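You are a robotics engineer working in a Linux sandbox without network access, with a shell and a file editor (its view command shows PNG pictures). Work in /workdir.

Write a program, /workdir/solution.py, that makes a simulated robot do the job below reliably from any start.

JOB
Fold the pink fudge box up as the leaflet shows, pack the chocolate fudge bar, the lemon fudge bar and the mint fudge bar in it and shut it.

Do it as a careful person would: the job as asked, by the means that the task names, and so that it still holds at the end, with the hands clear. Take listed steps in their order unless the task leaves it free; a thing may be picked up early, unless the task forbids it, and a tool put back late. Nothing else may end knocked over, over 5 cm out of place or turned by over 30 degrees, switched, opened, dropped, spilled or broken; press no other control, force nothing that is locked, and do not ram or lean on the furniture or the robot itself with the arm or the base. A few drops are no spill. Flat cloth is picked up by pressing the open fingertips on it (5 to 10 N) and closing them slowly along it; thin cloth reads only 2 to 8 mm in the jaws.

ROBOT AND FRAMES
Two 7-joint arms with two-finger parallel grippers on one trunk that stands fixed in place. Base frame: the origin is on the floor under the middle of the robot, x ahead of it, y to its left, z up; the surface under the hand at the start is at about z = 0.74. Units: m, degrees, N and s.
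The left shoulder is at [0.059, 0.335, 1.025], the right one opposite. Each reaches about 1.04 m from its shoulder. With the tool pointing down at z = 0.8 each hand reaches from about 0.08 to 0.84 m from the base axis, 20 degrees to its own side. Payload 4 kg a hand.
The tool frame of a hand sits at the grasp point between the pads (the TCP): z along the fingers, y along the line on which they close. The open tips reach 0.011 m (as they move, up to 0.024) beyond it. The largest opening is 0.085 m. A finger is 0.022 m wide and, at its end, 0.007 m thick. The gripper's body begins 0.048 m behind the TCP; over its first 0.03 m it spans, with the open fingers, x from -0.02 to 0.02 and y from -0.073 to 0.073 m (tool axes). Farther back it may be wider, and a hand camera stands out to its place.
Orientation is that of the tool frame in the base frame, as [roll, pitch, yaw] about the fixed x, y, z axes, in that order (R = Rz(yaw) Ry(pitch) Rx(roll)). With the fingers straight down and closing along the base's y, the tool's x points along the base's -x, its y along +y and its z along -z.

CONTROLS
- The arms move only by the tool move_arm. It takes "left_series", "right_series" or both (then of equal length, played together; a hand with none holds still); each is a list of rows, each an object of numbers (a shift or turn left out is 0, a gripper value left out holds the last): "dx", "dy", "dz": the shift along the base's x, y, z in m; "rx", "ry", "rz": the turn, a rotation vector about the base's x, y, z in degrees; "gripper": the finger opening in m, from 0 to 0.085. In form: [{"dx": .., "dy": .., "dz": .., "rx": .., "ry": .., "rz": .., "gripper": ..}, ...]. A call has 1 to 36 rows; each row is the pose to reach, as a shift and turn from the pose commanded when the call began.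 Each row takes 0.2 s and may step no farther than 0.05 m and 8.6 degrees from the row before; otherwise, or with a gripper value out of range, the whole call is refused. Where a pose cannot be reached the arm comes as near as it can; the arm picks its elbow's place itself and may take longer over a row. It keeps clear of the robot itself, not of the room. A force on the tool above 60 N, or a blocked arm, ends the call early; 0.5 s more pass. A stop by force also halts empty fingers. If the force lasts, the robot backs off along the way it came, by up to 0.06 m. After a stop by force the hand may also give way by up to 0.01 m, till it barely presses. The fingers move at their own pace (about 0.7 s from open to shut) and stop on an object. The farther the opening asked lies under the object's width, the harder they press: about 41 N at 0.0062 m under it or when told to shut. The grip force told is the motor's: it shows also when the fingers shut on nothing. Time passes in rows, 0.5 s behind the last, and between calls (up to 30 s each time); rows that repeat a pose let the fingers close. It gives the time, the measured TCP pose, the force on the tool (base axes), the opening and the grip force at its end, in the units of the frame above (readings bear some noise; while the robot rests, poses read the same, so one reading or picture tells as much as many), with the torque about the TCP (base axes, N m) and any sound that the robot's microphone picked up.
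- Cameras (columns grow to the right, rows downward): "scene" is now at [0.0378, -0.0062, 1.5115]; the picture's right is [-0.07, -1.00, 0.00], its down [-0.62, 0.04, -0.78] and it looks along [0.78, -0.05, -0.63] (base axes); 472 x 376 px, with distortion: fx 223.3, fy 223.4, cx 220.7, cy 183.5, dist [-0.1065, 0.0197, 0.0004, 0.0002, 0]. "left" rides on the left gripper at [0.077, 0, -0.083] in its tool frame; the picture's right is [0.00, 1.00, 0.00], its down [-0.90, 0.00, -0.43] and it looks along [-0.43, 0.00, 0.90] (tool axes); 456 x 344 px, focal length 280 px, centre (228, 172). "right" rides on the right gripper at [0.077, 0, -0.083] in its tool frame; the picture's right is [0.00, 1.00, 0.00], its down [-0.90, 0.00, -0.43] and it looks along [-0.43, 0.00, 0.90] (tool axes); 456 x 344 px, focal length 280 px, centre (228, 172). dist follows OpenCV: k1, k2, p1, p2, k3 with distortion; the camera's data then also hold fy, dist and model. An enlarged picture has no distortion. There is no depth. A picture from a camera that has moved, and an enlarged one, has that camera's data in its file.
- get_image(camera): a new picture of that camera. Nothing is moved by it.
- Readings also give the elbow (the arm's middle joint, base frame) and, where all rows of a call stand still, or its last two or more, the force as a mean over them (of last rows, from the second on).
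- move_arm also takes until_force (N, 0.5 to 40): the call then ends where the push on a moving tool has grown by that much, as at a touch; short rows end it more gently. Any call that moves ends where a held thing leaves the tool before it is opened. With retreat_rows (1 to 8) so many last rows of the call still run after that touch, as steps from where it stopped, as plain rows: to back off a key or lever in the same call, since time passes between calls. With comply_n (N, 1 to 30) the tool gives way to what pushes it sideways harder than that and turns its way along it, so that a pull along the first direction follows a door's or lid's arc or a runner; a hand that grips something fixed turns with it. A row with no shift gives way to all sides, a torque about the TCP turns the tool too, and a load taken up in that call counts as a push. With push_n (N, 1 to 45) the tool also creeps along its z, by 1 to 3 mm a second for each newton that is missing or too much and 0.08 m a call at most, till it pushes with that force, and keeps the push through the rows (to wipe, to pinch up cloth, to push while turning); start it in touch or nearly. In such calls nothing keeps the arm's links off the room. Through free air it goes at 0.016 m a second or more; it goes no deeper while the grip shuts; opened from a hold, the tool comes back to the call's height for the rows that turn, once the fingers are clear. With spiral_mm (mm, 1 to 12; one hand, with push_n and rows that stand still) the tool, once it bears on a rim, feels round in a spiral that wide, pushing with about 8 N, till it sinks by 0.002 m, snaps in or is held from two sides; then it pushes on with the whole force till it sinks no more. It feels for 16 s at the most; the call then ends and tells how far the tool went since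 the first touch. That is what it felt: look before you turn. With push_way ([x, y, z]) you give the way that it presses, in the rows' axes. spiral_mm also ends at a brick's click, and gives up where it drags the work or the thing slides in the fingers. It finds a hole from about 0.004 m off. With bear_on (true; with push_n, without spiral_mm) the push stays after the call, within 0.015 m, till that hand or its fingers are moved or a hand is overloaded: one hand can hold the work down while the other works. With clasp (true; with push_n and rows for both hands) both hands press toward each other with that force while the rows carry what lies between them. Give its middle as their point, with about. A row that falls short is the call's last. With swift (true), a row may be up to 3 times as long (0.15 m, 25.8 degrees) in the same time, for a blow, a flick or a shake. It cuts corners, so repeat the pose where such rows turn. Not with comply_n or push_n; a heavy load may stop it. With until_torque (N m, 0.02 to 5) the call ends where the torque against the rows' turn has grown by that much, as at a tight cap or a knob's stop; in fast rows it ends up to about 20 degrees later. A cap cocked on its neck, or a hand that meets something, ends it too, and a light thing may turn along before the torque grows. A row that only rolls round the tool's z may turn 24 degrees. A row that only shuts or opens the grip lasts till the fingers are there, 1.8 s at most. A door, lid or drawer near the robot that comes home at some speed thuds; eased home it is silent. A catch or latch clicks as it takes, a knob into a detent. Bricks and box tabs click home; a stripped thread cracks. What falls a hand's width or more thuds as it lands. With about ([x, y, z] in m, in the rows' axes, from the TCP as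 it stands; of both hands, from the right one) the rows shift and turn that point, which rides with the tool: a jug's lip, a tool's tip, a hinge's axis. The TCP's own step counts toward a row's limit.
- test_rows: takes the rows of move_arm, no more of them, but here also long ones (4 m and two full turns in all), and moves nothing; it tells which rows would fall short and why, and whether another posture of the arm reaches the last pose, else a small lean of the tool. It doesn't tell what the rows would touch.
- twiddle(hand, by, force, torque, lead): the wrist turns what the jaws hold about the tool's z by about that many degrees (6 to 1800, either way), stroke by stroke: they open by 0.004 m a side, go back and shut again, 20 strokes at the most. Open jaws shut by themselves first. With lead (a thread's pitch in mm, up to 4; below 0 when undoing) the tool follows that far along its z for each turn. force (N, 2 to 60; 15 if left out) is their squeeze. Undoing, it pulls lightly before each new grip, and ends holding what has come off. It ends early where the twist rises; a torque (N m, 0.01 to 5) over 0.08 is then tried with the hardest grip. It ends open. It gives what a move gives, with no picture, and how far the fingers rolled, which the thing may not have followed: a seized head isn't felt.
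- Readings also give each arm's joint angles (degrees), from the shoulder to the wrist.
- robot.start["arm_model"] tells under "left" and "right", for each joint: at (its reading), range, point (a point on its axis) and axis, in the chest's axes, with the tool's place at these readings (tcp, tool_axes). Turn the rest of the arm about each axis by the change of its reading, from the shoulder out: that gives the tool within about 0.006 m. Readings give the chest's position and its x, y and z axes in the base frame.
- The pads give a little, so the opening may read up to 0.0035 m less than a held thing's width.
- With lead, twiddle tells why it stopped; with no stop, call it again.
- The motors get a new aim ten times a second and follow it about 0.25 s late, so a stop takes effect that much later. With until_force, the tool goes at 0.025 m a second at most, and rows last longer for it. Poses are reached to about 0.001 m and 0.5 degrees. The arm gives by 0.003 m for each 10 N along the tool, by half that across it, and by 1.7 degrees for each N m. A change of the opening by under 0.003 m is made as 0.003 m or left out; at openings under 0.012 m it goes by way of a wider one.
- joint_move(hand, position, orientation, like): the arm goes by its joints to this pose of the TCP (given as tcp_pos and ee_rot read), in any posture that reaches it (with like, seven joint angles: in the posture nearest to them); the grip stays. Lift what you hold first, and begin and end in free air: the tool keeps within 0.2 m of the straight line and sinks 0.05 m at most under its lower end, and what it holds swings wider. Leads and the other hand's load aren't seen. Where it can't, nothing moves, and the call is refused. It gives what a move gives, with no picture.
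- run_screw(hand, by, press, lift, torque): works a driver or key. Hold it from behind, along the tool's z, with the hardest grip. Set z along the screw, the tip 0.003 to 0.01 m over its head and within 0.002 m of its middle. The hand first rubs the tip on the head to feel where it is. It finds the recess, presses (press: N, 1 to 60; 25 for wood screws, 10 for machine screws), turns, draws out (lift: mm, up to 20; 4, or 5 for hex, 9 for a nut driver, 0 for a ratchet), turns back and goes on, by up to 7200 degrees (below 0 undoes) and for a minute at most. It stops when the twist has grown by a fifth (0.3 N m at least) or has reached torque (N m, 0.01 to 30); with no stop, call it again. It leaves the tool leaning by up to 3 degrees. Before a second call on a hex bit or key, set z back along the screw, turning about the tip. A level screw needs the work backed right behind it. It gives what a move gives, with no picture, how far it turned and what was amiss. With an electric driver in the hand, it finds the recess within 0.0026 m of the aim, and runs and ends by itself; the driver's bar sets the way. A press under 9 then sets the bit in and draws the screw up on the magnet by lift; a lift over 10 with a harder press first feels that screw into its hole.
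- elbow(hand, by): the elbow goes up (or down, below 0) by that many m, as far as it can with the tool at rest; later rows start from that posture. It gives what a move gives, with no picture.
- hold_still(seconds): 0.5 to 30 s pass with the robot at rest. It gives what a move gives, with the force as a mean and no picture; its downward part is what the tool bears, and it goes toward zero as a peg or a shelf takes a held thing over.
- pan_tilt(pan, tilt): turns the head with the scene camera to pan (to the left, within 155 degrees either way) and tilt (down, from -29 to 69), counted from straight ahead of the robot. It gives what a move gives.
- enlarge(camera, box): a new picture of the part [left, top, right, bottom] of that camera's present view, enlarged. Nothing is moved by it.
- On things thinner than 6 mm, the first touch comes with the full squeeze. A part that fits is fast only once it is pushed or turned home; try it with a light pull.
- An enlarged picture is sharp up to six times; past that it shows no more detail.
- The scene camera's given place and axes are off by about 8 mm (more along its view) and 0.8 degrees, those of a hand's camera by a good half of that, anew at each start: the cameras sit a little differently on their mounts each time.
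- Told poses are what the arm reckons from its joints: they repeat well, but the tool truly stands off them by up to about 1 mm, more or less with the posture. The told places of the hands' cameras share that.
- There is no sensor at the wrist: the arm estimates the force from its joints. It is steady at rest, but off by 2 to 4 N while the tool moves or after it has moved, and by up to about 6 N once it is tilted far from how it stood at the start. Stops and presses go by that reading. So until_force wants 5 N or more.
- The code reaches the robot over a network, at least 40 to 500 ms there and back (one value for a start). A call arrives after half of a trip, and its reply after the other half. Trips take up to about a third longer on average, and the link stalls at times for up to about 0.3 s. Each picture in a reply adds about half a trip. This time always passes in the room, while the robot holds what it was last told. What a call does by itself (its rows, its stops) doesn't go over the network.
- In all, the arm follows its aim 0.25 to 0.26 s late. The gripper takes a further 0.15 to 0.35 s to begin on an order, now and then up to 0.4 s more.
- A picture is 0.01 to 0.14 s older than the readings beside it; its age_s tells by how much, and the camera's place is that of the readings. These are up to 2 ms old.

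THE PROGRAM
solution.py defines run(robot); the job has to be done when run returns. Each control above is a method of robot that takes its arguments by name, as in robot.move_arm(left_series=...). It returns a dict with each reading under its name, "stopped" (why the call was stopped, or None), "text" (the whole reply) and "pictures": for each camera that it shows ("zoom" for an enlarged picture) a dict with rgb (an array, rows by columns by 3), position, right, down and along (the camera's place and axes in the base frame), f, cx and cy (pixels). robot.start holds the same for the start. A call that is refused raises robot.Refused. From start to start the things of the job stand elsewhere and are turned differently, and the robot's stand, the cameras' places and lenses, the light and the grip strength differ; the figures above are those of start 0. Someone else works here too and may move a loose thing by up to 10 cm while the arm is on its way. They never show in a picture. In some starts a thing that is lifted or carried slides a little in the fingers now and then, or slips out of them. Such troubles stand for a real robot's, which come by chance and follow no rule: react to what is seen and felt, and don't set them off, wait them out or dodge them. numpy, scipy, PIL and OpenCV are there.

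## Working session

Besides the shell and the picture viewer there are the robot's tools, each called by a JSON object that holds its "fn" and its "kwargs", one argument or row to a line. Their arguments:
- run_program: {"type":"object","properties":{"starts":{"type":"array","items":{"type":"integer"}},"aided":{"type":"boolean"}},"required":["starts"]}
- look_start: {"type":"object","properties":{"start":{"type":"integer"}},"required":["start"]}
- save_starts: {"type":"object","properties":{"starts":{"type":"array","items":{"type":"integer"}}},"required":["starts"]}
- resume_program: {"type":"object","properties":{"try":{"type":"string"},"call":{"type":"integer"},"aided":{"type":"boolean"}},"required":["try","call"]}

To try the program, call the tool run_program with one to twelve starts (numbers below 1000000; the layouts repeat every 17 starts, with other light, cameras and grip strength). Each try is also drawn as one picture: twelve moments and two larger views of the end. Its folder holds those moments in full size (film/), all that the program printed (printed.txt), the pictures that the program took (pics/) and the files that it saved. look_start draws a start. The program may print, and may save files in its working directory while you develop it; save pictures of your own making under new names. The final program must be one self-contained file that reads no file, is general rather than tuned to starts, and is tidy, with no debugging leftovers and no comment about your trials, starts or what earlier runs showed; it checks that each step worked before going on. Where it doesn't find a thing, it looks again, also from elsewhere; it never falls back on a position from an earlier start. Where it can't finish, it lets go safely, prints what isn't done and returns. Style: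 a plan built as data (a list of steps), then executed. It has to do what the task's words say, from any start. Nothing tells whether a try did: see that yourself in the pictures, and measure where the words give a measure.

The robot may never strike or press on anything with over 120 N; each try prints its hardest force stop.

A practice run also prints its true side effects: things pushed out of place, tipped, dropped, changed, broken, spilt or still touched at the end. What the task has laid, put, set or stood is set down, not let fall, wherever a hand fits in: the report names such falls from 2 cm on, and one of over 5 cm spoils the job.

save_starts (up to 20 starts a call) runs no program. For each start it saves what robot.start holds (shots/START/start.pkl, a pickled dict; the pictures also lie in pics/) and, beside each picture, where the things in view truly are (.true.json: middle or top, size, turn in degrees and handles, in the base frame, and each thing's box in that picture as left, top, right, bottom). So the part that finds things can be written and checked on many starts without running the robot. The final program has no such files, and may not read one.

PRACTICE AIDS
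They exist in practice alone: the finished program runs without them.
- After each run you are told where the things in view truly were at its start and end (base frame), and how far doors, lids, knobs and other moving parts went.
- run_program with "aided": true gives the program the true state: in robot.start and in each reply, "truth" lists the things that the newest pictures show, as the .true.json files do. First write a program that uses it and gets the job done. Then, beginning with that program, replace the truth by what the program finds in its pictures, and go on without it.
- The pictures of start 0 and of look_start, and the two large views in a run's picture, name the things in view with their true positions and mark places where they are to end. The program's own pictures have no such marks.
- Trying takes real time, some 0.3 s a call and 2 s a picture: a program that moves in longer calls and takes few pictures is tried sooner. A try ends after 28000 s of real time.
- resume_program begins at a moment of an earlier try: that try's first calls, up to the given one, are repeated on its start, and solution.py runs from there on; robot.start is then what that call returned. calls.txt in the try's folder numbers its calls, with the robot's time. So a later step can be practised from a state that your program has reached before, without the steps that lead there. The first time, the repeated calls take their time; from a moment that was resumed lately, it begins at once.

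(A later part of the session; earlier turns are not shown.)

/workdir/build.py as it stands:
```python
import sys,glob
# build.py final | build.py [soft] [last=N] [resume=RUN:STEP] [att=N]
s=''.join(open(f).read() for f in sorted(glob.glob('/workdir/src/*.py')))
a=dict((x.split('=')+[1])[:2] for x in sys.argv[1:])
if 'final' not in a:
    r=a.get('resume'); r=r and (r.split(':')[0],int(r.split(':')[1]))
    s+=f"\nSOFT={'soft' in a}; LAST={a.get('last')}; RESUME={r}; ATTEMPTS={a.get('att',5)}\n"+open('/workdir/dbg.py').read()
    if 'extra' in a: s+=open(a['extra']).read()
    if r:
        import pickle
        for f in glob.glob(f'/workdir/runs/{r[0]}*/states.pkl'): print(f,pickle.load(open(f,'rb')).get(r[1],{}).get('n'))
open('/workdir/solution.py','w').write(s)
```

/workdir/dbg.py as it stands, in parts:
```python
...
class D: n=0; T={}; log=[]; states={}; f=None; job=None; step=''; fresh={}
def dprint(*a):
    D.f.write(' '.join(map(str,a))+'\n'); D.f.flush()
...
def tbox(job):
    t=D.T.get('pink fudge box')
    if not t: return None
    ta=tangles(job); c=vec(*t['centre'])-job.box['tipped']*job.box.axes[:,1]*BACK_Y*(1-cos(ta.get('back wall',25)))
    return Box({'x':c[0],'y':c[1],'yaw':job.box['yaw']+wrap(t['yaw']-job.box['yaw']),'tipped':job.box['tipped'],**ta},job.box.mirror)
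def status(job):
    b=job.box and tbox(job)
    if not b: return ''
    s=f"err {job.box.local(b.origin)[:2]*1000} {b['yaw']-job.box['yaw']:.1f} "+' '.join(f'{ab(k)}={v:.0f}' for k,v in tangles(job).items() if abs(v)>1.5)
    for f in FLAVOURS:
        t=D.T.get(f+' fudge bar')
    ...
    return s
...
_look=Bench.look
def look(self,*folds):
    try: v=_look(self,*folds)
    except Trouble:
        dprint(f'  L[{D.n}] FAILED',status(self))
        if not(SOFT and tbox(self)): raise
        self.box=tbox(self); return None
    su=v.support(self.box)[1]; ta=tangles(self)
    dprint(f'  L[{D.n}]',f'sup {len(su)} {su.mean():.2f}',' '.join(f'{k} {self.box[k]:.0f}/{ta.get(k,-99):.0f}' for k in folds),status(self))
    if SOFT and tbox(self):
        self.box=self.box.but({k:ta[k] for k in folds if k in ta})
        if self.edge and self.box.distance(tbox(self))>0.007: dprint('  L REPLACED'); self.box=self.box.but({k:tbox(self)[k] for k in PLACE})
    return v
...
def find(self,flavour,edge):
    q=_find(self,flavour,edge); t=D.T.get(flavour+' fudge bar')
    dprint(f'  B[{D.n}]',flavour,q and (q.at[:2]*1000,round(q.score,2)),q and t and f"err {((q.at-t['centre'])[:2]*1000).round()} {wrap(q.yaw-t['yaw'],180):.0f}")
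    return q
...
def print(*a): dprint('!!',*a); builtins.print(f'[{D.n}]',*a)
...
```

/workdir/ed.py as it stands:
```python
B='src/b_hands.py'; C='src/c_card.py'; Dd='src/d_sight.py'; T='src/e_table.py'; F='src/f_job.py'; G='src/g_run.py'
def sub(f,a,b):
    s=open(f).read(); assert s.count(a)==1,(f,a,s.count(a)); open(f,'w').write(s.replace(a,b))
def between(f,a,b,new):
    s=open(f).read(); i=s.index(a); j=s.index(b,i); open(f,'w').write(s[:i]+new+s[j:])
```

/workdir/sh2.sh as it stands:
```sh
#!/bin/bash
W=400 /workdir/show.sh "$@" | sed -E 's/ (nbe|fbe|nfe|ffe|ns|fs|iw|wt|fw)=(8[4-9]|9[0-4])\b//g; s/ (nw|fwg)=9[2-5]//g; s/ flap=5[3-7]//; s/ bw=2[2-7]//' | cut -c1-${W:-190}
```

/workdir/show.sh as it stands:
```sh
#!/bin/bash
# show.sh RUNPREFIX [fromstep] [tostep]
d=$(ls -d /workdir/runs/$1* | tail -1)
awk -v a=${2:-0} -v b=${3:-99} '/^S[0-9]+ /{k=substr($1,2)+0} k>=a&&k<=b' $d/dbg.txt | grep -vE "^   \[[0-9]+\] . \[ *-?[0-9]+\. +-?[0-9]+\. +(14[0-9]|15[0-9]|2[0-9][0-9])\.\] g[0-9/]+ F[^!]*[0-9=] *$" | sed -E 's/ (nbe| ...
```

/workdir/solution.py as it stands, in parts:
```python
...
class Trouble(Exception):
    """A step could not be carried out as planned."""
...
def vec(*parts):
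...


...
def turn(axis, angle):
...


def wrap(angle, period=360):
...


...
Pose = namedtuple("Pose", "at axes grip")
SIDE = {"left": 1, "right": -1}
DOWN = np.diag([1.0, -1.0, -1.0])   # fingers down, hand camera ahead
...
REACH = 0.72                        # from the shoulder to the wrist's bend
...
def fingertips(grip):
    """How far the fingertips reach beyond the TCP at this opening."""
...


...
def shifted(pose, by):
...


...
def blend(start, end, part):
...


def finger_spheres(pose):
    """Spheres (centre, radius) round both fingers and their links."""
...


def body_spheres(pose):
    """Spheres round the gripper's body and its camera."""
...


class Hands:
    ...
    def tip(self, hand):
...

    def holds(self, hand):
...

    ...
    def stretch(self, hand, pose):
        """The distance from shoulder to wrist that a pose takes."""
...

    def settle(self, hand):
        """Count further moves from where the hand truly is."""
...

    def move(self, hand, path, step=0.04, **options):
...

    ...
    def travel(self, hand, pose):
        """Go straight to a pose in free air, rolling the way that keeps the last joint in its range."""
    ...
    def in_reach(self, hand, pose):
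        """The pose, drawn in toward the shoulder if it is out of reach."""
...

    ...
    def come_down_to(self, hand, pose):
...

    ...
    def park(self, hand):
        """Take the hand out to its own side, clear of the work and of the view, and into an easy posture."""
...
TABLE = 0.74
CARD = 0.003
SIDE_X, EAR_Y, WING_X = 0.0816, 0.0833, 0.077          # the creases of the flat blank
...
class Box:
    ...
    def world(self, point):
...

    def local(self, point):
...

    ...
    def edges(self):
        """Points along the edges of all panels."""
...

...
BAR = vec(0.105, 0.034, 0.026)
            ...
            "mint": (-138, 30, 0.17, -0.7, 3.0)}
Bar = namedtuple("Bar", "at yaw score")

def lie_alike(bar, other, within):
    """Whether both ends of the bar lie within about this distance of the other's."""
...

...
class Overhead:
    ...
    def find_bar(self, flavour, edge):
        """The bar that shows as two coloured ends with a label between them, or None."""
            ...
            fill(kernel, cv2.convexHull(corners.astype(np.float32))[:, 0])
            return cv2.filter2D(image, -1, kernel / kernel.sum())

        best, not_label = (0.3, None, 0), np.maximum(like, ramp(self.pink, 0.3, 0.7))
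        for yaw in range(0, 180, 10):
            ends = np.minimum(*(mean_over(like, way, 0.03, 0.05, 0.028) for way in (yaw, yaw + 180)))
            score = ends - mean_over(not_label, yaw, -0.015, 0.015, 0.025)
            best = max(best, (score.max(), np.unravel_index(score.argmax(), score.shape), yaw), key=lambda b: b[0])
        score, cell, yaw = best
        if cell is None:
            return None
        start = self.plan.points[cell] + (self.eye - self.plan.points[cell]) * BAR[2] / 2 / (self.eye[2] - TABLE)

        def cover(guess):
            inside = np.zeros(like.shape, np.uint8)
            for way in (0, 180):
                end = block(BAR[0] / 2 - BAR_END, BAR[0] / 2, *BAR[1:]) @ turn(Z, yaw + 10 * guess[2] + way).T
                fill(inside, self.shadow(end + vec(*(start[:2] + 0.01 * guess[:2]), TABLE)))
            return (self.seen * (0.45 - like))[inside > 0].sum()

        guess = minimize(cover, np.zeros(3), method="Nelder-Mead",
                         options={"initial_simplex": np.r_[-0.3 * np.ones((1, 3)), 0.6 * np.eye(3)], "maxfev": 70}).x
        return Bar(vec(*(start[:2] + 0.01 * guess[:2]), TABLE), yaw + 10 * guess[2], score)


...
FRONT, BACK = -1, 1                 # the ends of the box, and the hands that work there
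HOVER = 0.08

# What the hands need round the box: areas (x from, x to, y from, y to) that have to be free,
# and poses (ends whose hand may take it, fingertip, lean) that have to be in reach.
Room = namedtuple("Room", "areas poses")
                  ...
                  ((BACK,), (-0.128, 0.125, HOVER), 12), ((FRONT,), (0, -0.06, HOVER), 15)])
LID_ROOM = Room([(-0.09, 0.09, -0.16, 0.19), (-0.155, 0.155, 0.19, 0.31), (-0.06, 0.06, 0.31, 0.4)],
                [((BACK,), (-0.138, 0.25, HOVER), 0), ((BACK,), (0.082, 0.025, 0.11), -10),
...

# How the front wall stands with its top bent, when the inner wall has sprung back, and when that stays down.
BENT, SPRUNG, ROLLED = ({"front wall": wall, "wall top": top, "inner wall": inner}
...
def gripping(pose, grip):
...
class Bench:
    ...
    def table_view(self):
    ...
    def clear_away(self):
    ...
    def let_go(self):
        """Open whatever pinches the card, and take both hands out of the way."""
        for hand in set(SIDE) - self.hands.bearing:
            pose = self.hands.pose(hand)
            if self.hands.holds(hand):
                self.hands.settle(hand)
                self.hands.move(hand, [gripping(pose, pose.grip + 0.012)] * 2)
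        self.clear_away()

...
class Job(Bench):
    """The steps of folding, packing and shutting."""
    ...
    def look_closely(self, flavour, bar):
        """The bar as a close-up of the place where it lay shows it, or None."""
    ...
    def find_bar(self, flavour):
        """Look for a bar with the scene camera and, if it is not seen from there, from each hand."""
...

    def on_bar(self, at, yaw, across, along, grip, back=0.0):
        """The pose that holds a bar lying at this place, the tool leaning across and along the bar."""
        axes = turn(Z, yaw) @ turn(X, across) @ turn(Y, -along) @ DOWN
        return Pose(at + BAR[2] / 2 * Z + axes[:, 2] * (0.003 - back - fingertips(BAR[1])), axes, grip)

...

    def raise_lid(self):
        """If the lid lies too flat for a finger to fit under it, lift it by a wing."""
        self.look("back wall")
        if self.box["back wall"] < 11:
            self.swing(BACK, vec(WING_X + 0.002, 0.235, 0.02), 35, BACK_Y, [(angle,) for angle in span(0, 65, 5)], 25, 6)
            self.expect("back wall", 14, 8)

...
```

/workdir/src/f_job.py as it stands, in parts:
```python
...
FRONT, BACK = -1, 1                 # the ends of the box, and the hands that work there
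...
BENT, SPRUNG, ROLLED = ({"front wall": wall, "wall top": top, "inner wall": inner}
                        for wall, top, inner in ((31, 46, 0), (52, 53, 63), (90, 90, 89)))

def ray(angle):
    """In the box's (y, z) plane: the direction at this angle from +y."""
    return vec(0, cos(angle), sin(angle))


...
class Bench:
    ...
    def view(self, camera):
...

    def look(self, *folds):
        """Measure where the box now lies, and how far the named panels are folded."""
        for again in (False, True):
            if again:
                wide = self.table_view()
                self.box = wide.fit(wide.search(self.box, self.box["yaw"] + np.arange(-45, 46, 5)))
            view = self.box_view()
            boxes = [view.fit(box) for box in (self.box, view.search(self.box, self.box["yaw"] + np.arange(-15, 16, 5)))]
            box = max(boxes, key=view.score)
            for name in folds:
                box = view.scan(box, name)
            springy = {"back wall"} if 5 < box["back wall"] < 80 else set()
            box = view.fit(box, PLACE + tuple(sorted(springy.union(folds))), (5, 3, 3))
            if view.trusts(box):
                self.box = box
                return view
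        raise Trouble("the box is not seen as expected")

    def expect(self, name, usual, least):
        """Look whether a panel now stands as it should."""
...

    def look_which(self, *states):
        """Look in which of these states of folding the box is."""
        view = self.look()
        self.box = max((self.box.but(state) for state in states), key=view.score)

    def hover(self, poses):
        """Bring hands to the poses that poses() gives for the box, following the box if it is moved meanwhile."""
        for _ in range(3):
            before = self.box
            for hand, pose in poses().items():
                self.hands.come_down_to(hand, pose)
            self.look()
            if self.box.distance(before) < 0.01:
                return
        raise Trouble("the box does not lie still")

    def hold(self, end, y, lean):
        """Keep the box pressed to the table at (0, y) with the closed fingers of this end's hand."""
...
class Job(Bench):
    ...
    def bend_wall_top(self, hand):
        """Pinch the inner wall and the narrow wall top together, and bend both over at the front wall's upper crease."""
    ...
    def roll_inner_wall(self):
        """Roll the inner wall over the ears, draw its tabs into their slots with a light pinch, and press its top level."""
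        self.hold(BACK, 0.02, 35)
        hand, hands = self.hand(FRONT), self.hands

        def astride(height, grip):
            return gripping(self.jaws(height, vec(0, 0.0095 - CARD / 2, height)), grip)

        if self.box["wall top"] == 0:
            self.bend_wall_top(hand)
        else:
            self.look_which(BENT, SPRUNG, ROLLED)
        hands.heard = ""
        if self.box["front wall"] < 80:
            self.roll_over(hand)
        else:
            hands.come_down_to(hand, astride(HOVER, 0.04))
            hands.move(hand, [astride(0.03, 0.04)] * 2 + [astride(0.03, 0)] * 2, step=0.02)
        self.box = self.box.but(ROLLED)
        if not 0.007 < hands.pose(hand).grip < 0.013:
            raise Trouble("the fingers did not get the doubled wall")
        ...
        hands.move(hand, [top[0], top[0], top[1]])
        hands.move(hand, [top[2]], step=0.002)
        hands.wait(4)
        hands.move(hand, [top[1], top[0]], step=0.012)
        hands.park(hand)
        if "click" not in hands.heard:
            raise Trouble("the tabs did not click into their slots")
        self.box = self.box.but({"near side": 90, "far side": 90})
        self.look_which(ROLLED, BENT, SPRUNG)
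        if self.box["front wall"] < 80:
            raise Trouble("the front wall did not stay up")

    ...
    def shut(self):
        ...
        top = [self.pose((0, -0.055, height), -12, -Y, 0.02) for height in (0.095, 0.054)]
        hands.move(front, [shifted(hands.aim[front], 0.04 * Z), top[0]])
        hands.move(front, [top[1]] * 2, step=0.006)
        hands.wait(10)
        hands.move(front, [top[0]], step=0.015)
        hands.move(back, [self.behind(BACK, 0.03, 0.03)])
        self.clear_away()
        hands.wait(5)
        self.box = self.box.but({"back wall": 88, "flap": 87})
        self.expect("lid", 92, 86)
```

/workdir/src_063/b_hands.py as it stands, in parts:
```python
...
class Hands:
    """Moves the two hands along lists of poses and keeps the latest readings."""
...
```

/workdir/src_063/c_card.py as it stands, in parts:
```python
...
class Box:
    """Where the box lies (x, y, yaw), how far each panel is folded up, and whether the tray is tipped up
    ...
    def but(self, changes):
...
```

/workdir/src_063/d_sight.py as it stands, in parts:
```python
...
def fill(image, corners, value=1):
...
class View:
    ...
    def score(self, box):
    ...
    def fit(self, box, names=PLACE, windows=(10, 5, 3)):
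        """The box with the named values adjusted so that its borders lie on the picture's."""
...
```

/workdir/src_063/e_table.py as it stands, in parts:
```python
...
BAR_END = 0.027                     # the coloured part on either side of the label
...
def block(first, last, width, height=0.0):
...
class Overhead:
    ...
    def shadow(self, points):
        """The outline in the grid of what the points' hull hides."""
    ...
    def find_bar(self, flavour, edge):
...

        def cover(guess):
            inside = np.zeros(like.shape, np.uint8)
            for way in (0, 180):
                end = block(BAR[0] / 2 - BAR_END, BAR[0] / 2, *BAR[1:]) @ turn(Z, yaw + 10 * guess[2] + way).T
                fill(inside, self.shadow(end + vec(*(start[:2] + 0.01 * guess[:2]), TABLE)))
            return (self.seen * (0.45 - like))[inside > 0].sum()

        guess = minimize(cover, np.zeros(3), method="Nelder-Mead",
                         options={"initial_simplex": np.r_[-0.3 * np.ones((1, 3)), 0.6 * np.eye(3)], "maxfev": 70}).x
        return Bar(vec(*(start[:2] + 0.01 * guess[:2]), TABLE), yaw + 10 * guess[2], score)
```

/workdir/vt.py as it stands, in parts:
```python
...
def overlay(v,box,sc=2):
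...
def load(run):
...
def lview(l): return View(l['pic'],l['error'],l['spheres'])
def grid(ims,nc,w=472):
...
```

View /workdir/v/m.png

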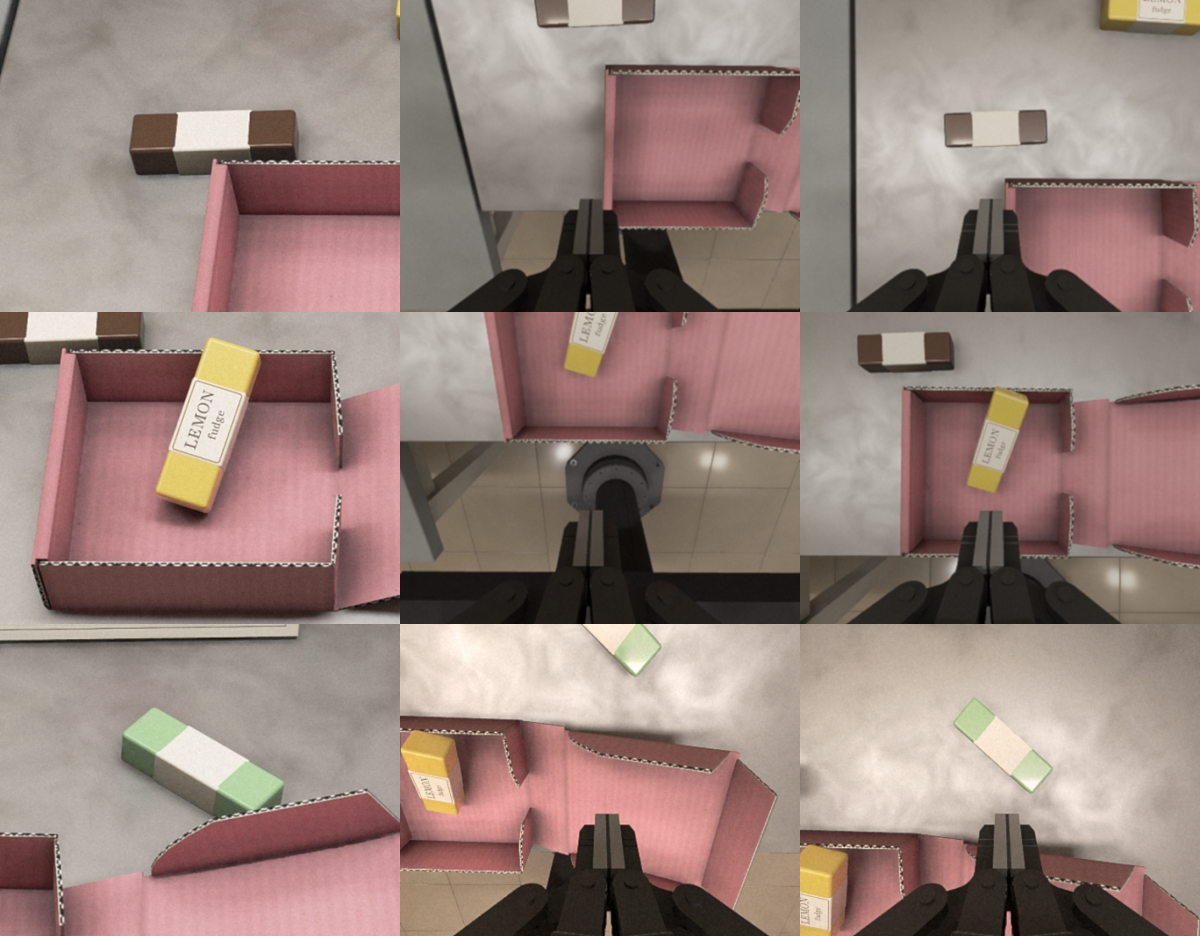

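```bash
cd /workdir && python3 - <<'E'
from ed import *
sub(T,'Bar = namedtuple("Bar", "at yaw score")','Bar = namedtuple("Bar", "at yaw eye")                       # as seen from the eye, if it lies flat on the table')
sub(T,"score, cell, yaw = best","_, cell, yaw = best")
sub(T,"yaw + 10 * guess[2], score)","yaw + 10 * guess[2], self.eye)")
sub('dbg.py',"q and (q.at[:2]*1000,round(q.score,2))","q and (q.at[:2]*1000).round()")
sub(F,'''HOVER = 0.08
''','''HOVER = 0.08
ASIDE = -0.15                       # where a bar can be laid down, before the front wall
''')
sub(F,"LID_ROOM = Room([(-0.09, 0.09, -0.16, 0.19)","LID_ROOM = Room([(-0.09, 0.09, -0.18, 0.19)")
sub(F,'''# How the front wall stands''','''# How a hand holds a bar: its turn about the upright, and its lean across and along the bar.
Grasp = namedtuple("Grasp", "hand yaw across along")

# How the front wall stands''')
between(F,"    def on_bar(self","    def raise_lid(self",'''    def resting_place(self, bar):
        """Where a bar lies: on the table or, if it would cut through the card there, higher up on the line of sight."""
        card = self.box.edges()
        for height in (0, 0.01, 0.02, 0.03):
            at = bar.at + (bar.eye - bar.at) * height / (bar.eye[2] - TABLE)
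            offsets = np.abs((card[card[:, 2] > TABLE + 0.02] - at) @ turn(Z, bar.yaw))
            if not (offsets[:, :2] < BAR[:2] / 2 - 0.006).all(1).any():
                break
        return at - min(height, 0.009) * Z

    def on_bar(self, at, grasp, grip, back=0.0):
        """The pose that holds a bar lying at this place, or one that far back along the fingers."""
        axes = turn(Z, grasp.yaw) @ turn(X, grasp.across) @ turn(Y, -grasp.along) @ DOWN
        return Pose(at + BAR[2] / 2 * Z + axes[:, 2] * (0.003 - back - fingertips(BAR[1])), axes, grip)

    def in_box(self, grasp, y, across=0):
        """The pose that holds a bar lying across the box's floor."""
        yaw = np.degrees(np.arctan2(-self.box.axes[1, 0], -self.box.axes[0, 0]))
        grasp = grasp._replace(yaw=yaw, across=across * self.box.mirror)
        return self.on_bar(self.box.world((0, y, CARD)), grasp, self.hands.aim[grasp.hand].grip)

    def choose_grasp(self, at, yaw, opening, y):
        """The most upright grasp, clear of the card, that reaches the bar and its place."""
        def reaches(grasp):
            poses = shifted(self.on_bar(at, grasp, 0), 0.035 * Z), shifted(self.in_box(grasp, y), 0.07 * Z)
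            return abs(grasp.yaw) < 125 and all(self.hands.stretch(grasp.hand, pose) < REACH for pose in poses)

        def cost(grasp):
            poses = [self.on_bar(at, grasp, opening, back) for back in (0, 0.045, 0.09)]
            gap = min(np.linalg.norm(card - centre, axis=1).min() - radius
                      for pose in poses for centre, radius in finger_spheres(pose) + body_spheres(pose))
            return 3 * abs(grasp.across) + grasp.along + 5000 * max(0.008 - gap, 0)

        card = self.box.edges()
        grasps = [Grasp(hand, wrap(yaw + way), across, along) for hand in SIDE for way in (0, 180)
                  for across in range(-30, 31, 3) for along in range(0, 41, 5)]
        grasps = list(filter(reaches, grasps))
        if not grasps:
            raise Trouble("the bar is out of reach")
        return min(grasps, key=cost)

    def come_over_bar(self, bar, y):
        """Bring the open fingers just over a bar; gives the grasp and the pose in which they will close."""
        at = self.resting_place(bar)
        opening = 0.046 if np.abs(self.box.local(at)[:2]).max() < SIDE_X and at[2] < TABLE + 0.005 else 0.058
        grasp = self.choose_grasp(at, bar.yaw, opening, y)
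        self.hands.park("left" if grasp.hand == "right" else "right")
        self.hands.come_down_to(grasp.hand, self.on_bar(at, grasp, opening, 0.09))
        self.hands.move(grasp.hand, [self.on_bar(at, grasp, opening, 0.045)] * 2)
        return grasp, self.on_bar(at, grasp, opening)

    def take_bar(self, flavour, y):
        """Bring a hand over the bar, follow it if it is moved meanwhile, and close the fingers on it."""
        bar = self.find_bar(flavour)
        grasp, pose = self.come_over_bar(bar, y)
        for _ in range(3):
            if lie_alike(self.look_closely(flavour, bar), bar, 0.007):
                break
            self.withdraw(grasp.hand, 0.045)
            before, bar = bar, self.find_bar(flavour)
            grasp, pose = self.come_over_bar(bar, y)
            if lie_alike(bar, before, 0.007):
                break
        if self.hands.move(grasp.hand, [pose], until_force=7):
            pose = shifted(self.hands.aim[grasp.hand], 0.002 * Z)
        for grip in (0.029, 0.021):
            self.hands.move(grasp.hand, [gripping(pose, grip)] * 3)
            if self.hands.holds(grasp.hand):
                return grasp
        self.withdraw(grasp.hand, 0.045)
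        raise Trouble("the fingers did not get the bar")

    def withdraw(self, hand, by):
        """Draw the fingers out along themselves, and take the hand away."""
        pose = self.hands.aim[hand]
        self.hands.move(hand, [shifted(pose, -by * pose.axes[:, 2])], step=0.01)
        self.hands.park(hand)

    def bring_over(self, hand, goal):
        """Carry the held bar to above the goal, high enough to clear the card on the way."""
        start, card = self.hands.aim[hand], self.box.edges()
        passed = np.linalg.norm((card[:, None] - np.linspace(start.at, goal.at, 20))[..., :2], axis=-1).min(1) < 0.095
        height = max(card[passed, 2].max(initial=TABLE) + 0.042, start.at[2])
        over_start, over_goal = (self.hands.in_reach(hand, shifted(p, (height - p.at[2]) * Z)) for p in (start, goal))
        self.hands.move(hand, [shifted(start, min(height - start.at[2], 0.035) * Z), over_start], step=0.02)
        self.hands.travel(hand, over_goal)

    def put_down(self, hand, pose):
        """Lower the hand to the pose, or till its load touches; tells how far above the pose that was."""
        if self.hands.aim[hand].at[2] > pose.at[2] + 0.07:
            self.hands.move(hand, [self.hands.in_reach(hand, shifted(pose, 0.07 * Z))] * 2)
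        self.hands.move(hand, [shifted(pose, -0.002 * Z)], until_force=7)
        if not self.hands.holds(hand):
            raise Trouble("the bar slipped out of the fingers")
        return self.hands.pose(hand).at[2] - pose.at[2]

    def release(self, hand, by):
        self.hands.move(hand, [gripping(self.hands.aim[hand], self.hands.pose(hand).grip + by)] * 3)
        self.withdraw(hand, 0.03)

    def lay_aside(self, grasp):
        goal = shifted(self.in_box(grasp, ASIDE), -CARD * Z)
        self.bring_over(grasp.hand, goal)
        self.put_down(grasp.hand, self.hands.in_reach(grasp.hand, goal))
        self.release(grasp.hand, 0.02)

    def take_bar_well(self, flavour, y):
        """Take a bar; if it lay raised, or so far off that the hand has to lean, set it down and take it anew."""
        grasp = self.take_bar(flavour, y)
        held = self.hands.aim[grasp.hand]
        nearer = min(self.hands.tip(grasp.hand)[0] - self.box["x"] - 0.19, 0.09)
        if self.hands.tip(grasp.hand)[2] > TABLE + 0.019:
            self.lay_aside(grasp)
        elif abs(grasp.across) > 8 and nearer > 0.02:
            self.hands.move(grasp.hand, [shifted(held, 0.01 * Z), shifted(held, 0.01 * Z - nearer * X)], step=0.02)
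            self.put_down(grasp.hand, shifted(held, -nearer * X))
            self.release(grasp.hand, 0.02)
        else:
            return grasp
        return self.take_bar(flavour, y)

    def pack(self, flavour, lowered, y, across):
        """Lower a bar into the box where there is room for the fingers, and slide it up to its place."""
        self.clear_away()
        self.look()
        try:
            grasp = self.take_bar_well(flavour, lowered)
        except Trouble:
            self.let_go()
            if self.is_packed(flavour, y):
                return
            raise
        hand = grasp.hand
        try:
            self.bring_over(hand, self.in_box(grasp, lowered, across))
            self.look()
            early = self.put_down(hand, self.in_box(grasp, lowered, across))
            if early > 0.019:
                raise Trouble("the bar met something on its way into the box")
        except Trouble:
            if self.hands.holds(hand):
                self.lay_aside(grasp)
            raise
        self.hands.move(hand, [shifted(self.in_box(grasp, place, across), (early + gap) * Z)
                               for place, gap in ((lowered, 0.002), (y, 0.002), (y, 0.001))], step=0.005)
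        self.release(hand, 0.006)
        if not self.is_packed(flavour, y):
            raise Trouble("the bar does not lie well in the box")

    def is_packed(self, flavour, y):
        """Whether the bar is seen lying across the box, no farther back than its place allows."""
        self.look()
        bar = self.find_bar(flavour)
        at = self.box.local(bar.at)
        return abs(at[0] + 0.01) < 0.035 and -0.07 < at[1] < y + 0.02 and abs(wrap(bar.yaw - self.box["yaw"], 180)) < 20

''')
sub(F,'''        """Open whatever pinches the card, and take both hands out of the way."""
        for hand in set(SIDE) - self.hands.bearing:
            pose = self.hands.pose(hand)
            if self.hands.holds(hand):
                self.hands.settle(hand)
                self.hands.move(hand, [gripping(pose, pose.grip + 0.012)] * 2)
''','''        """Set down a held bar, open whatever pinches the card, and take both hands out of the way."""
        for hand in filter(self.hands.holds, SIDE):
            self.hands.settle(hand)
            pose = self.hands.pose(hand)
            if pose.grip > 0.02:
                self.hands.move(hand, [shifted(self.hands.aim[hand], (TABLE + 0.008 - self.hands.tip(hand)[2]) * Z)], until_force=7)
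            self.hands.move(hand, [gripping(self.hands.aim[hand], pose.grip + 0.012)] * 2)
''')
E
cat > x3.py <<'E'

DROPS={'chocolate':[-0.03],'lemon':[-0.065],'mint':[0.0]}
_bo=Job.bring_over
def bo(self,hand,goal):
    fl=D.step.split()[2]
    if DROPS.get(fl) and abs(self.box.local(goal.at)[1])<.1:
        f=DROPS[fl].pop(0); _tr=self.hands.travel
        def tr(hand,p):
            a=self.hands.aim[hand]; self.hands.travel=_tr
            p=blend(a,p,min((f-self.box.local(a.at)[0])/(self.box.local(p.at)-self.box.local(a.at))[0],1))
            _tr(hand,p); self.hands.move(hand,[gripping(p,.05)]*3); self.table_view()
            t=D.T[fl+' fudge bar']; dprint('DROP',fl,f,(tbox(self).local(vec(*t['centre']))*1000).round(),wrap(t['yaw']-self.box['yaw'],180),t['tilt'])
            raise Trouble('dropped')
        self.hands.travel=tr
    _bo(self,hand,goal)
Job.bring_over=bo
E
python3 build.py resume=063:15 extra=x3.py >/dev/null; python3 -m pyflakes solution.py 2>&1 | head
```

```text
python3.13: No module named pyflakes
```

{"fn": "resume_program", "kwargs": {
  "try": "runs/063_start33",
  "call": 233,
  "aided": true
}}

```text
start 33: the program ran to its end; ended at 866 s after 174 calls; force stops 0; side effects: fudge mint was dropped, not set down; mint fudge bar was let fall 10 cm into its place; picture: runs/065_start33/film.png
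truly, at the start (base frame, m): pink fudge box middle [0.571, -0.003, 0.741], turned 173.0 degrees; chocolate fudge bar middle [0.808, 0.163, 0.753], turned -80.0 degrees; pink fudge box inside top [0.571, -0.005, 0.743], turned 173.0 degrees; lemon fudge bar middle [0.806, 0.007, 0.753], turned -93.0 degrees; mint fudge bar middle [0.805, -0.129, 0.753], turned -101.0 degrees; pink fudge box lid middle [0.543, -0.22, 0.741], turned to 0.0 degrees (shut 90.0, open 0.0); pink fudge box right lid wing middle [0.446, -0.211, 0.741], turned to 0.0 degrees (shut 90.0, open 0.0); pink fudge box lid flap middle [0.529, -0.322, 0.741], turned to 0.0 degrees (shut 90.0, open 0.0); pink fudge box right front ear middle [0.479, 0.123, 0.741], turned to -0.0 degrees (shut 90.0, open 0.0); pink fudge box back wall middle [0.557, -0.114, 0.741], turned to -0.0 degrees (shut 90.0, open 0.0); cake pillar middle [0.53, -0.395, 0.767], turned -90.0 degrees; pink fudge box right back ear middle [0.451, -0.1, 0.741], turned to 0.0 degrees (shut 90.0, open 0.0); pink fudge box inner wall middle [0.593, 0.165, 0.741], turned to -0.0 degrees (shut 90.0, open 0.0); pink fudge box wall top middle [0.589, 0.137, 0.741], turned to -0.0 degrees (shut 90.0, open 0.0); pink fudge box left lid wing middle [0.638, -0.236, 0.741], turned to 0.0 degrees (shut 90.0, open 0.0); pink fudge box front wall middle [0.586, 0.109, 0.741], turned to -0.0 degrees (shut 90.0, open 0.0)
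truly, at the end (base frame, m): pink fudge box middle [0.558, 0.073, 0.741], turned -180.0 degrees; small cake tier middle [0.54, -0.535, 0.764], turned -90.0 degrees; cake pillar middle [0.53, -0.457, 0.767], turned -90.0 degrees; cake pillar middle [0.598, -0.457, 0.767], turned -90.0 degrees; cake pillar middle [0.53, -0.395, 0.767], turned -90.0 degrees; cake pillar middle [0.598, -0.395, 0.767], turned -90.0 degrees; letter r tile middle [0.678, 0.55, 0.753], turned -86.0 degrees; letter o tile middle [0.678, 0.493, 0.753], turned -81.0 degrees; medium cake tier middle [0.73, -0.47, 0.782], turned -70.0 degrees; letter p tile middle [0.743, 0.55, 0.753], turned -97.0 degrees; letter t tile middle [0.743, 0.493, 0.753], turned -81.0 degrees; embosser rail middle [0.698, 0.755, 0.761], turned -90.0 degrees; letter g tile middle [0.588, 0.875, 0.753], turned -90.0 degrees; brass thumb nut middle [0.808, 0.54, 0.749], turned 90.0 degrees; clamp frame middle [0.793, 0.755, 0.745], turned -90.0 degrees
truly, parts that move: pink fudge box lid turns from 90 (shut) to 0 (open) degrees: 0 at the start, -1.4 to 93.2 on the way, 93.2 at the end; pink fudge box right lid wing turns from 90 (shut) to 0 (open) degrees: 0 at the start, 0 to 92.7 on the way, 91.9 at the end; pink fudge box lid flap turns from 90 (shut) to 0 (open) degrees: 0 at the start, 0 to 111.1 on the way, 86.5 at the end; pink fudge box right front ear turns from 90 (shut) to 0 (open) degrees: -0 at the start, -0 to 89.6 on the way, 89.6 at the end; pink fudge box back wall turns from 90 (shut) to 0 (open) degrees: -0 at the start, -0 to 90.5 on the way, 87.6 at the end; pink fudge box right back ear turns from 90 (shut) to 0 (open) degrees: 0 at the start, 0 to 90 on the way, 89.5 at the end; pink fudge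 box inner wall turns from 90 (shut) to 0 (open) degrees: -0 at the start, -0 to 85.5 on the way, 85.5 at the end; pink fudge box wall top turns from 90 (shut) to 0 (open) degrees: -0 at the start, -0 to 93.8 on the way, 93.7 at the end
[251] Could not pack the chocolate fudge bar: dropped.
[309] Could not pack the lemon fudge bar: dropped.
[353] Could not pack the mint fudge bar: dropped.
[407] finished
[407] t=866 err [ 2.  -1.6] -0.0 lid=93 nw=92 flap=86 bw=88 nbe=90 fwg=93 fbe=90 ns=90 fs=90 fw=90 nfe=90 wt=94 iw=86 ffe=90 ch[  8. -51.  16.]/1/0 le[ 3. -1. 16.]/-0/0 mi[-11.  59.  16.]/2/0
```

```bash
cd /workdir; W=210 ./sh2.sh 065 15 17 | sed -E 's/err \[[^]]*\] -?[0-9.]+ //; s/ch\[[^]]*\][^ ]* le\[/le[/; s/stopped in row ([0-9]+).*/STOP/; s/Grasp\(hand=//' | grep -vE "^ L\[|^ B\[.*err \[-?[0-4] -?[0-4]\]" | awk '/DROP/{p=1} /^S/{p=0; print} p' | cut -c1-120
```

```text
S15 [234] t=549 pack the chocolate fudge bar
DROP chocolate -0.03 [-20 -45 16] -15.571560487281431 0
!! Could not pack the chocolate fudge bar: dropped.
 B[255] chocolate [589 121] err [17 -0] 5
 B[256] chocolate [581 120] err [9 -1] 2
 G 'left', yaw=-14.23485360641962, across=21, along=0)
 [258] l [-20 -15 96] g46/0 F[0 -0 -1] ch[-20 -45 16]/-16/0 
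 [259] l [-24 -31 54] g46/0 F[1 -1 -0] ch[-20 -45 16]/-16/0 
 B[260] chocolate None None
 [261] l [-21 -16 97] g46/0 F[1 -2 -1] ch[-20 -45 16]/-16/0 
 B[264] chocolate [588 123] err [16 2] 1
 B[265] chocolate [581 119] err [9 -2] 3
 G 'left', yaw=-13.139174790981542, across=21, along=0)
 [267] l [-20 -14 96] g46/0 F[1 -1 -0] ch[-20 -45 16]/-16/0 
 [268] l [-24 -30 54] g46/0 F[2 -2 0] ch[-20 -45 16]/-16/0 
 [269] l [-27 -45 13] g46/0 F[1 -2 4] ch[-20 -45 16]/-16/0 
 [270] l [-28 -45 13] g39/25 F[2 -1 3] ch[-21 -43 16]/-14/1 
 [271] l [-27 -46 74] g38/24 F[0 0 -2] ch[-20 -44 77]/-14/3 
 [272] l [-0 -26 73] g38/23 F[1 -1 -2] ch[7 -24 76]/-1/13 
 [274] l [0 -26 16] g38/23 F[1 -2 -1] ch[7 -24 19]/-1/12 STOP
 [275] l [0 -34 18] g38/23 F[-1 1 -2] ch[7 -32 21]/-1/12 
 [276] l [-0 -34 18] g44/0 F[1 -0 -1] ch[7 -32 16]/-1/0 
 [277] l [-0 -31 48] g44/0 F[1 -1 -3] ch[7 -32 16]/-1/0 
 B[281] chocolate [552 108] err [7 -0] 3
 B[282] chocolate [560 108] err [15 -0] 2
S16 [282] t=627 pack the lemon fudge bar
DROP lemon -0.065 [-32 35 16] 51.43568076307929 0
!! Could not pack the lemon fudge bar: dropped.
 B[313] lemon [596 39] err [12 -2] 1
 B[314] lemon [595 39] err [11 -2] -0
 G 'left', yaw=50.864466717322784, across=-12, along=10)
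 [316] l [-17 36 99] g46/0 F[2 -2 -0] le[-32 35 16]/51/0 
 [317] l [-29 35 55] g46/0 F[-0 -1 1] le[-32 35 16]/51/0 
 B[318] lemon None None
 [319] l [-17 36 99] g46/0 F[1 -1 -2] le[-32 35 16]/51/0 
 B[322] lemon [596 39] err [12 -2] 1
 B[323] lemon [594 39] err [10 -2] -0
 G 'left', yaw=50.81054517260196, across=-12, along=10)
 [325] l [-17 36 98] g46/0 F[1 -2 -0] le[-32 35 16]/51/0 
 [326] l [-30 36 55] g46/0 F[2 -3 -1] le[-32 35 16]/51/0 
 [327] l [-42 35 12] g46/0 F[2 -3 -0] le[-34 35 16]/51/0 
 [328] l [-42 35 11] g35/26 F[2 -4 0] le[-34 35 16]/52/1 
 [329] l [-42 36 72] g34/18 F[2 0 -2] le[-34 36 76]/52/4 
 [330] l [-2 22 71] g34/18 F[0 -1 -2] le[7 19 76]/1/8 
 [332] l [-1 22 13] g34/16 F[1 -2 2] le[2 24 18]/0/6 
 [333] l [-0 -2 14] g33/14 F[1 -1 -2] le[3 0 20]/0/3 
 [334] l [-0 -2 15] g39/0 F[1 0 -1] le[3 -1 16]/0/0 
 [335] l [5 -2 44] g40/0 F[1 -3 -1] le[3 -1 16]/0/0 
 B[339] lemon [567 73] err [12 -0] 1
 B[340] lemon [562 71] err [7 -2] 1
S17 [340] t=726 pack the mint fudge bar
DROP mint 0.0 [-10 60 16] 1.9262279069747592 0
!! Could not pack the mint fudge bar: dropped.
 B[357] mint [582 11] err [14 -1] -1
 B[358] mint [578 10] err [10 -2] -1
 G 'left', yaw=1.1830608880409557, across=0, along=0)
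 [360] l [-18 60 101] g46/0 F[1 -1 -1] le[3 -1 16]/0/0 mi[-10 60 16]/2/0 
 [361] l [-18 60 56] g46/0 F[0 -1 -2] le[3 -1 16]/0/0 mi[-10 60 16]/2/0 
 B[362] mint None None
 [363] l [-19 60 102] g46/0 F[0 -1 -2] le[3 -1 16]/0/0 mi[-10 60 16]/2/0 
 B[366] mint [584 11] err [16 -1] -1
 B[367] mint [578 10] err [10 -2] -1
 G 'left', yaw=1.012367178635543, across=0, along=0)
 [369] l [-18 60 101] g46/0 F[1 -1 -2] le[3 -1 16]/0/0 mi[-10 60 16]/2/0 
 [370] l [-18 60 56] g46/0 F[1 -2 -0] le[3 -1 16]/0/0 mi[-10 60 16]/2/0 
 [371] l [-18 62 44] g46/0 F[2 -2 -0] le[3 -1 16]/0/0 mi[-11 60 16]/2/0 STOP
 [372] l [-18 60 44] g30/0 F[2 -2 -2] le[3 -1 16]/0/0 mi[-11 60 16]/2/0 
 [373] l [-18 61 44] g22/0 F[1 -2 -2] le[3 -1 16]/0/0 mi[-11 60 16]/2/0 
 [374] l [-19 61 89] g22/0 F[2 -1 -3] le[3 -1 16]/0/0 mi[-11 60 16]/2/0 
 B[378] mint [584 11] err [15 -1] -1
 B[379] mint [578 10] err [9 -2] -1
```

```bash
cd /workdir && python3 - <<'E'
from ed import *
between(T,"        def cover(guess):","        guess = minimize(",'''        def cover(guess):
            cuts = vec(-1, -1, 1, 1) * BAR[0] / 2 + vec(0, 1, -1, 0) * BAR_END
            parts = [(block(*cuts[k:k + 2], *BAR[1:]) @ turn(Z, yaw + 10 * guess[2]).T + vec(*(start[:2] + 0.01 * guess[:2]), TABLE),
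                      coloured) for k, coloured in enumerate((1, 0, 1))]
            inside = np.zeros(like.shape, np.uint8)
            for corners, coloured in sorted(parts, key=lambda part: -np.linalg.norm(part[0].mean(0) - self.eye)):
                fill(inside, self.shadow(corners), coloured)
            return (self.seen * (0.45 - like))[inside > 0].sum()

''')
sub(F,'''        at = self.resting_place(bar)
        opening = 0.046 if np.abs(self.box.local(at)[:2]).max() < SIDE_X and at[2] < TABLE + 0.005 else 0.058
''','''        at, opening = self.resting_place(bar), 0.058
        if np.abs(self.box.local(at)[:2]).max() < SIDE_X and at[2] < TABLE + 0.005:     # in the box, where room is scarce
            lengthwise = turn(Z, bar.yaw) @ X
            at, opening = at + lengthwise * np.clip((self.box.origin - at) @ lengthwise, -0.012, 0.012), 0.046
''')
sub('t11.py',"round(q.score,2)","1")
E
python3 t11.py 063 065 | cut -c1-420
```

```text
063_start19 41 min score 1 [(309, 'mi', 1889, 1, 18, 2)]
063_start20 31 min score 1 []
063_start24 31 min score 1 [(337, 'ch', 416, 1, 8, -3)]
063_start29 39 min score 1 []
063_start30 55 min score 1 []
063_start31 40 min score 1 []
063_start32 35 min score 1 []
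063_start33 36 min score 1 [(239, 'ch', 419, 1, 7, -2)]
063_start38 43 min score 1 [(297, 'mi', 1907, 1, 7, 1)]
063_start40 34 min score 0 [(286, 'mi', 1707, 0, 99, 99)]
065_start33 71 min score 0 [(309, 'le', 419, 1, 10, -3), (313, 'ch', 419, 1, 7, -2), (313, 'le', 419, 1, 7, -4), (322, 'ch', 419, 1, 7, -2), (322, 'le', 419, 1, 7, -4), (323, 'le', 1717, 1, 7, -4), (362, 'mi', 1694, 0, 99, 99)]
```

```bash
cd /workdir && python3 - <<'E'
from ed import *
sub(F,"abs(at[0] + 0.01) < 0.035","abs(at[0]) < 0.032")
sub(F,'''    def look(self, *folds):
        """Measure where the box now lies, and how far the named panels are folded."""''','''    def look(self, *folds, states=({},)):
        """Measure where the box now lies, which of these states it is in, and how far the named panels are folded."""''')
sub(F,'''            box = max(boxes, key=view.score)
''','''            box = max((box.but(state) for box in boxes for state in states), key=view.score)
''')
between(F,"    def look_which(self","    def hover(self","")
sub(F,'''        self.hold(BACK, 0.02, 35)
        hand, hands = self.hand(FRONT), self.hands
''','''        if self.box["wall top"]:
            self.look(states=(BENT, SPRUNG, ROLLED))
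        self.hold(BACK, 0.02, 35)
        hand, hands = self.hand(FRONT), self.hands
''')
sub(F,'''        if self.box["wall top"] == 0:
            self.bend_wall_top(hand)
        else:
            self.look_which(BENT, SPRUNG, ROLLED)
''','''        if not self.box["wall top"]:
            self.bend_wall_top(hand)
''')
sub(F,"self.look_which(ROLLED, BENT, SPRUNG)","self.look(states=(ROLLED, BENT, SPRUNG))")
sub(F,'''        self.clear_away()
        hands, front, back = self.hands, self.hand(FRONT), self.hand(BACK)
''','''        self.clear_away()
        self.look(states=[{}] + AJAR)
        hands, front, back = self.hands, self.hand(FRONT), self.hand(BACK)
''')
sub(F,'''        self.box = self.box.but({"back wall": 88, "flap": 87})
        self.expect("lid", 92, 86)
''','''        self.box = self.box.but(SHUT)
        self.look("lid", states=[{}] + AJAR)
        if self.box["lid"] < 86:
            raise Trouble("the lid did not stay down")
''')
sub(F,'''

def ray(angle):''','''
# How the lid lies when it is shut, and how it may stand when it has sprung back.
SHUT = {"back wall": 88, "lid": 92, "flap": 87}
AJAR = [{"back wall": wall, "lid": lid, "flap": 60} for wall in range(30, 91, 5) for lid in range(0, 76, 5)]


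def ray(angle):''')
sub('dbg.py','''def look(self,*folds):
    try: v=_look(self,*folds)''','''def look(self,*folds,**k):
    try: v=_look(self,*folds,**k)''')
sub('dbg.py',"for k in folds),status(self))","for k in folds+(('front wall','back wall','lid') if k else ())),status(self))")
E
cat > x4.py <<'E'

SAB={'near side':90,'far wing':75,'flap':50}
_sw=Job.sweep
def sw(self,hand,name,along,length,most,*a):
    _sw(self,hand,name,along,length,SAB.pop(name,most),*a)
Job.sweep=sw
_mv=Hands.move; S={'roll':0,'shut':0}
def mv(self,hand,path,step=0.04,**o):
    if D.step.startswith('roll'):
        if S['roll']==0 and step==0.004: S['roll']=1; _mv(self,hand,path,step,**o); raise Trouble('sabotage 1')
        if S['roll']==1 and step==0.002: S['roll']=2; raise Trouble('sabotage 2')
    if D.step.startswith('shut') and S['shut']==0 and step==0.01 and len(path)==3: S['shut']=1; raise Trouble('sabotage 3')
    return _mv(self,hand,path,step,**o)
Hands.move=mv
E
python3 build.py extra=x4.py
```

```text
(no output)
```

{"fn": "run_program", "kwargs": {
  "starts": [41],
  "aided": true
}}

```text
start 41: the program ran to its end; ended at 403 s after 170 calls; force stops 0; side effects: none; picture: runs/066_start41/film.png
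truly, at the start (base frame, m): pink fudge box middle [0.537, 0.165, 0.741], turned 21.0 degrees; chocolate fudge bar middle [0.73, 0.133, 0.753], turned 130.0 degrees; pink fudge box inside top [0.536, 0.167, 0.743], turned 21.0 degrees; lemon fudge bar middle [0.725, -0.094, 0.753], turned 83.0 degrees; mint fudge bar middle [0.598, -0.132, 0.753], turned 103.0 degrees; cake pillar middle [0.48, -0.345, 0.767], turned -90.0 degrees; cake pillar middle [0.548, -0.345, 0.767], turned -90.0 degrees; pink fudge box back wall middle [0.497, 0.27, 0.741], turned to 0.0 degrees (shut 90.0, open 0.0); pink fudge box lid middle [0.46, 0.37, 0.741], turned to 0.0 degrees (shut 90.0, open 0.0); pink fudge box left back ear middle [0.397, 0.232, 0.741], turned to 0.0 degrees (shut 90.0, open 0.0); pink fudge box left lid wing middle [0.368, 0.339, 0.741], turned to 0.0 degrees (shut 90.0, open 0.0); cake pillar middle [0.48, -0.407, 0.767], turned -90.0 degrees; cake pillar middle [0.548, -0.407, 0.767], turned -90.0 degrees; pink fudge box right lid wing middle [0.549, 0.407, 0.741], turned to 0.0 degrees (shut 90.0, open 0.0); pink fudge box right back ear middle [0.598, 0.307, 0.741], turned to 0.0 degrees (shut 90.0, open 0.0); pink fudge box lid flap middle [0.424, 0.466, 0.741], turned to -0.0 degrees (shut 90.0, open 0.0)
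truly, at the end (base frame, m): pink fudge box middle [0.506, 0.177, 0.741], turned -2.0 degrees; chocolate fudge bar middle [0.73, 0.133, 0.753], turned 130.0 degrees; pink fudge box inside top [0.506, 0.178, 0.743], turned -2.0 degrees; lemon fudge bar middle [0.725, -0.094, 0.753], turned 83.0 degrees; mint fudge bar middle [0.598, -0.132, 0.753], turned 103.0 degrees; small cake tier middle [0.49, -0.485, 0.764], turned -90.0 degrees; pink fudge box lid flap middle [0.518, 0.498, 0.742], turned to 0.1 degrees (shut 90.0, open 0.0); cake pillar middle [0.48, -0.407, 0.767], turned -90.0 degrees; letter r tile middle [0.628, 0.6, 0.753], turned -86.0 degrees; letter o tile middle [0.628, 0.543, 0.753], turned -81.0 degrees; cake pillar middle [0.548, -0.407, 0.767], turned -90.0 degrees; pink fudge box left lid wing middle [0.418, 0.403, 0.742], turned to 0.2 degrees (shut 90.0, open 0.0); pink fudge box lid middle [0.514, 0.396, 0.741], turned to -0.0 degrees (shut 90.0, open 0.0); cake pillar middle [0.48, -0.345, 0.767], turned -90.0 degrees; letter p tile middle [0.693, 0.6, 0.753], turned -97.0 degrees; letter t tile middle [0.693, 0.543, 0.753], turned -81.0 degrees
truly, parts that move: pink fudge box back wall turns from 90 (shut) to 0 (open) degrees: 0 at the start, 0 to 0.3 on the way, 0 at the end; pink fudge box lid turns from 90 (shut) to 0 (open) degrees: 0 at the start, -0.3 to 0 on the way, -0 at the end; pink fudge box left back ear turns from 90 (shut) to 0 (open) degrees: 0 at the start, -1.5 to 0.4 on the way, -1.5 at the end; pink fudge box left lid wing turns from 90 (shut) to 0 (open) degrees: 0 at the start, 0 to 0.2 on the way, 0.2 at the end; pink fudge box right lid wing turns from 90 (shut) to 0 (open) degrees: 0 at the start, 0 to 0.3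 on the way, 0.3 at the end; pink fudge box right back ear turns from 90 (shut) to 0 (open) degrees: 0 at the start, -20 to 148.5 on the way, 87.2 at the end; pink fudge box lid flap turns from 90 (shut) to 0 (open) degrees: -0 at the start, -0 to 0.2 on the way, 0.1 at the end; pink fudge box left side turns from 90 (shut) to 0 (open) degrees: -0 at the start, -0 to 87.7 on the way, 37.2 at the end
[140] Could not fold the front wall up: the fingers did not get the card.
[147] Could not fold the front wall up: the fingers did not get the card.
[154] Could not fold the front wall up: the fingers did not get the card.
[161] Could not fold the front wall up: the fingers did not get the card.
[168] Could not fold the front wall up: the fingers did not get the card.
[170] GAVE UP at 8 fold the front wall up
[170] t=403 err [0.8 1.6] -0.2 ns=37 fs=81 nfe=85 fbe=87 ffe=86
```

```bash
cd /workdir && W=150 ./sh2.sh 066 3 7 | grep -E "L\[|^S|!!" | grep -E "side|ear|^S"; cat > t12.py <<'E'
from vt import *
L=load('066'); l=[l for l in L if l['step'].startswith('fold the near side')][-1]; v=lview(l); b=Box(*l['box'])
b=v.fit(b); print([ (a,round(v.score(b.but({'near side':a})))) for a in range(0,112,6)])
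t=tbox(l); print(v.score(t), {k:t[k] for k in t.values if 'near' in k})
grid([overlay(v,b),overlay(v,t)],2,w=640)
E
python3 t12.py
```

```text
S3 [62] t=124 fold the near side up
 L[77] sup 321 0.79 near side 112/50 err [-6.6 1.5] 1.3 ns=50 fbe=-7 ffe=-7
S4 [77] t=159 turn the near front ear in
 L[97] sup 295 0.64 near front ear 89/85 err [0.8 1.4] -0.5 ns=40 fbe=-7 ffe=-7
S5 [97] t=210 turn the far front ear in
 L[105] sup 288 0.62 far front ear 89/87 err [0.4 1.5] -0.5 ns=40 fs=80 fbe=-7
S6 [105] t=237 turn the near back ear in
 L[123] sup 308 0.66 near back ear 75/-2 err [0.8 1.3] -0.4 ns=37 fs=80 fbe=-7
S7 [123] t=282 turn the far back ear in
 L[131] sup 318 0.65 far back ear 88/87 err [0.6 1.4] -0.3 ns=37 fs=81
[(0, 58), (6, 58), (12, 58), (18, 58), (24, 58), (30, 59), (36, 64), (42, 67), (48, 60), (54, 90), (60, 87), (66, 80), (72, 79), (78, 78), (84, 82), (90, 104), (96, 106), (102, 108), (108, 111)]
122.547264 {'near side': 50.2, 'near wing': 0.2, 'near tab': 0.0, 'near front ear': 0.1, 'near back ear': 0.4}
```

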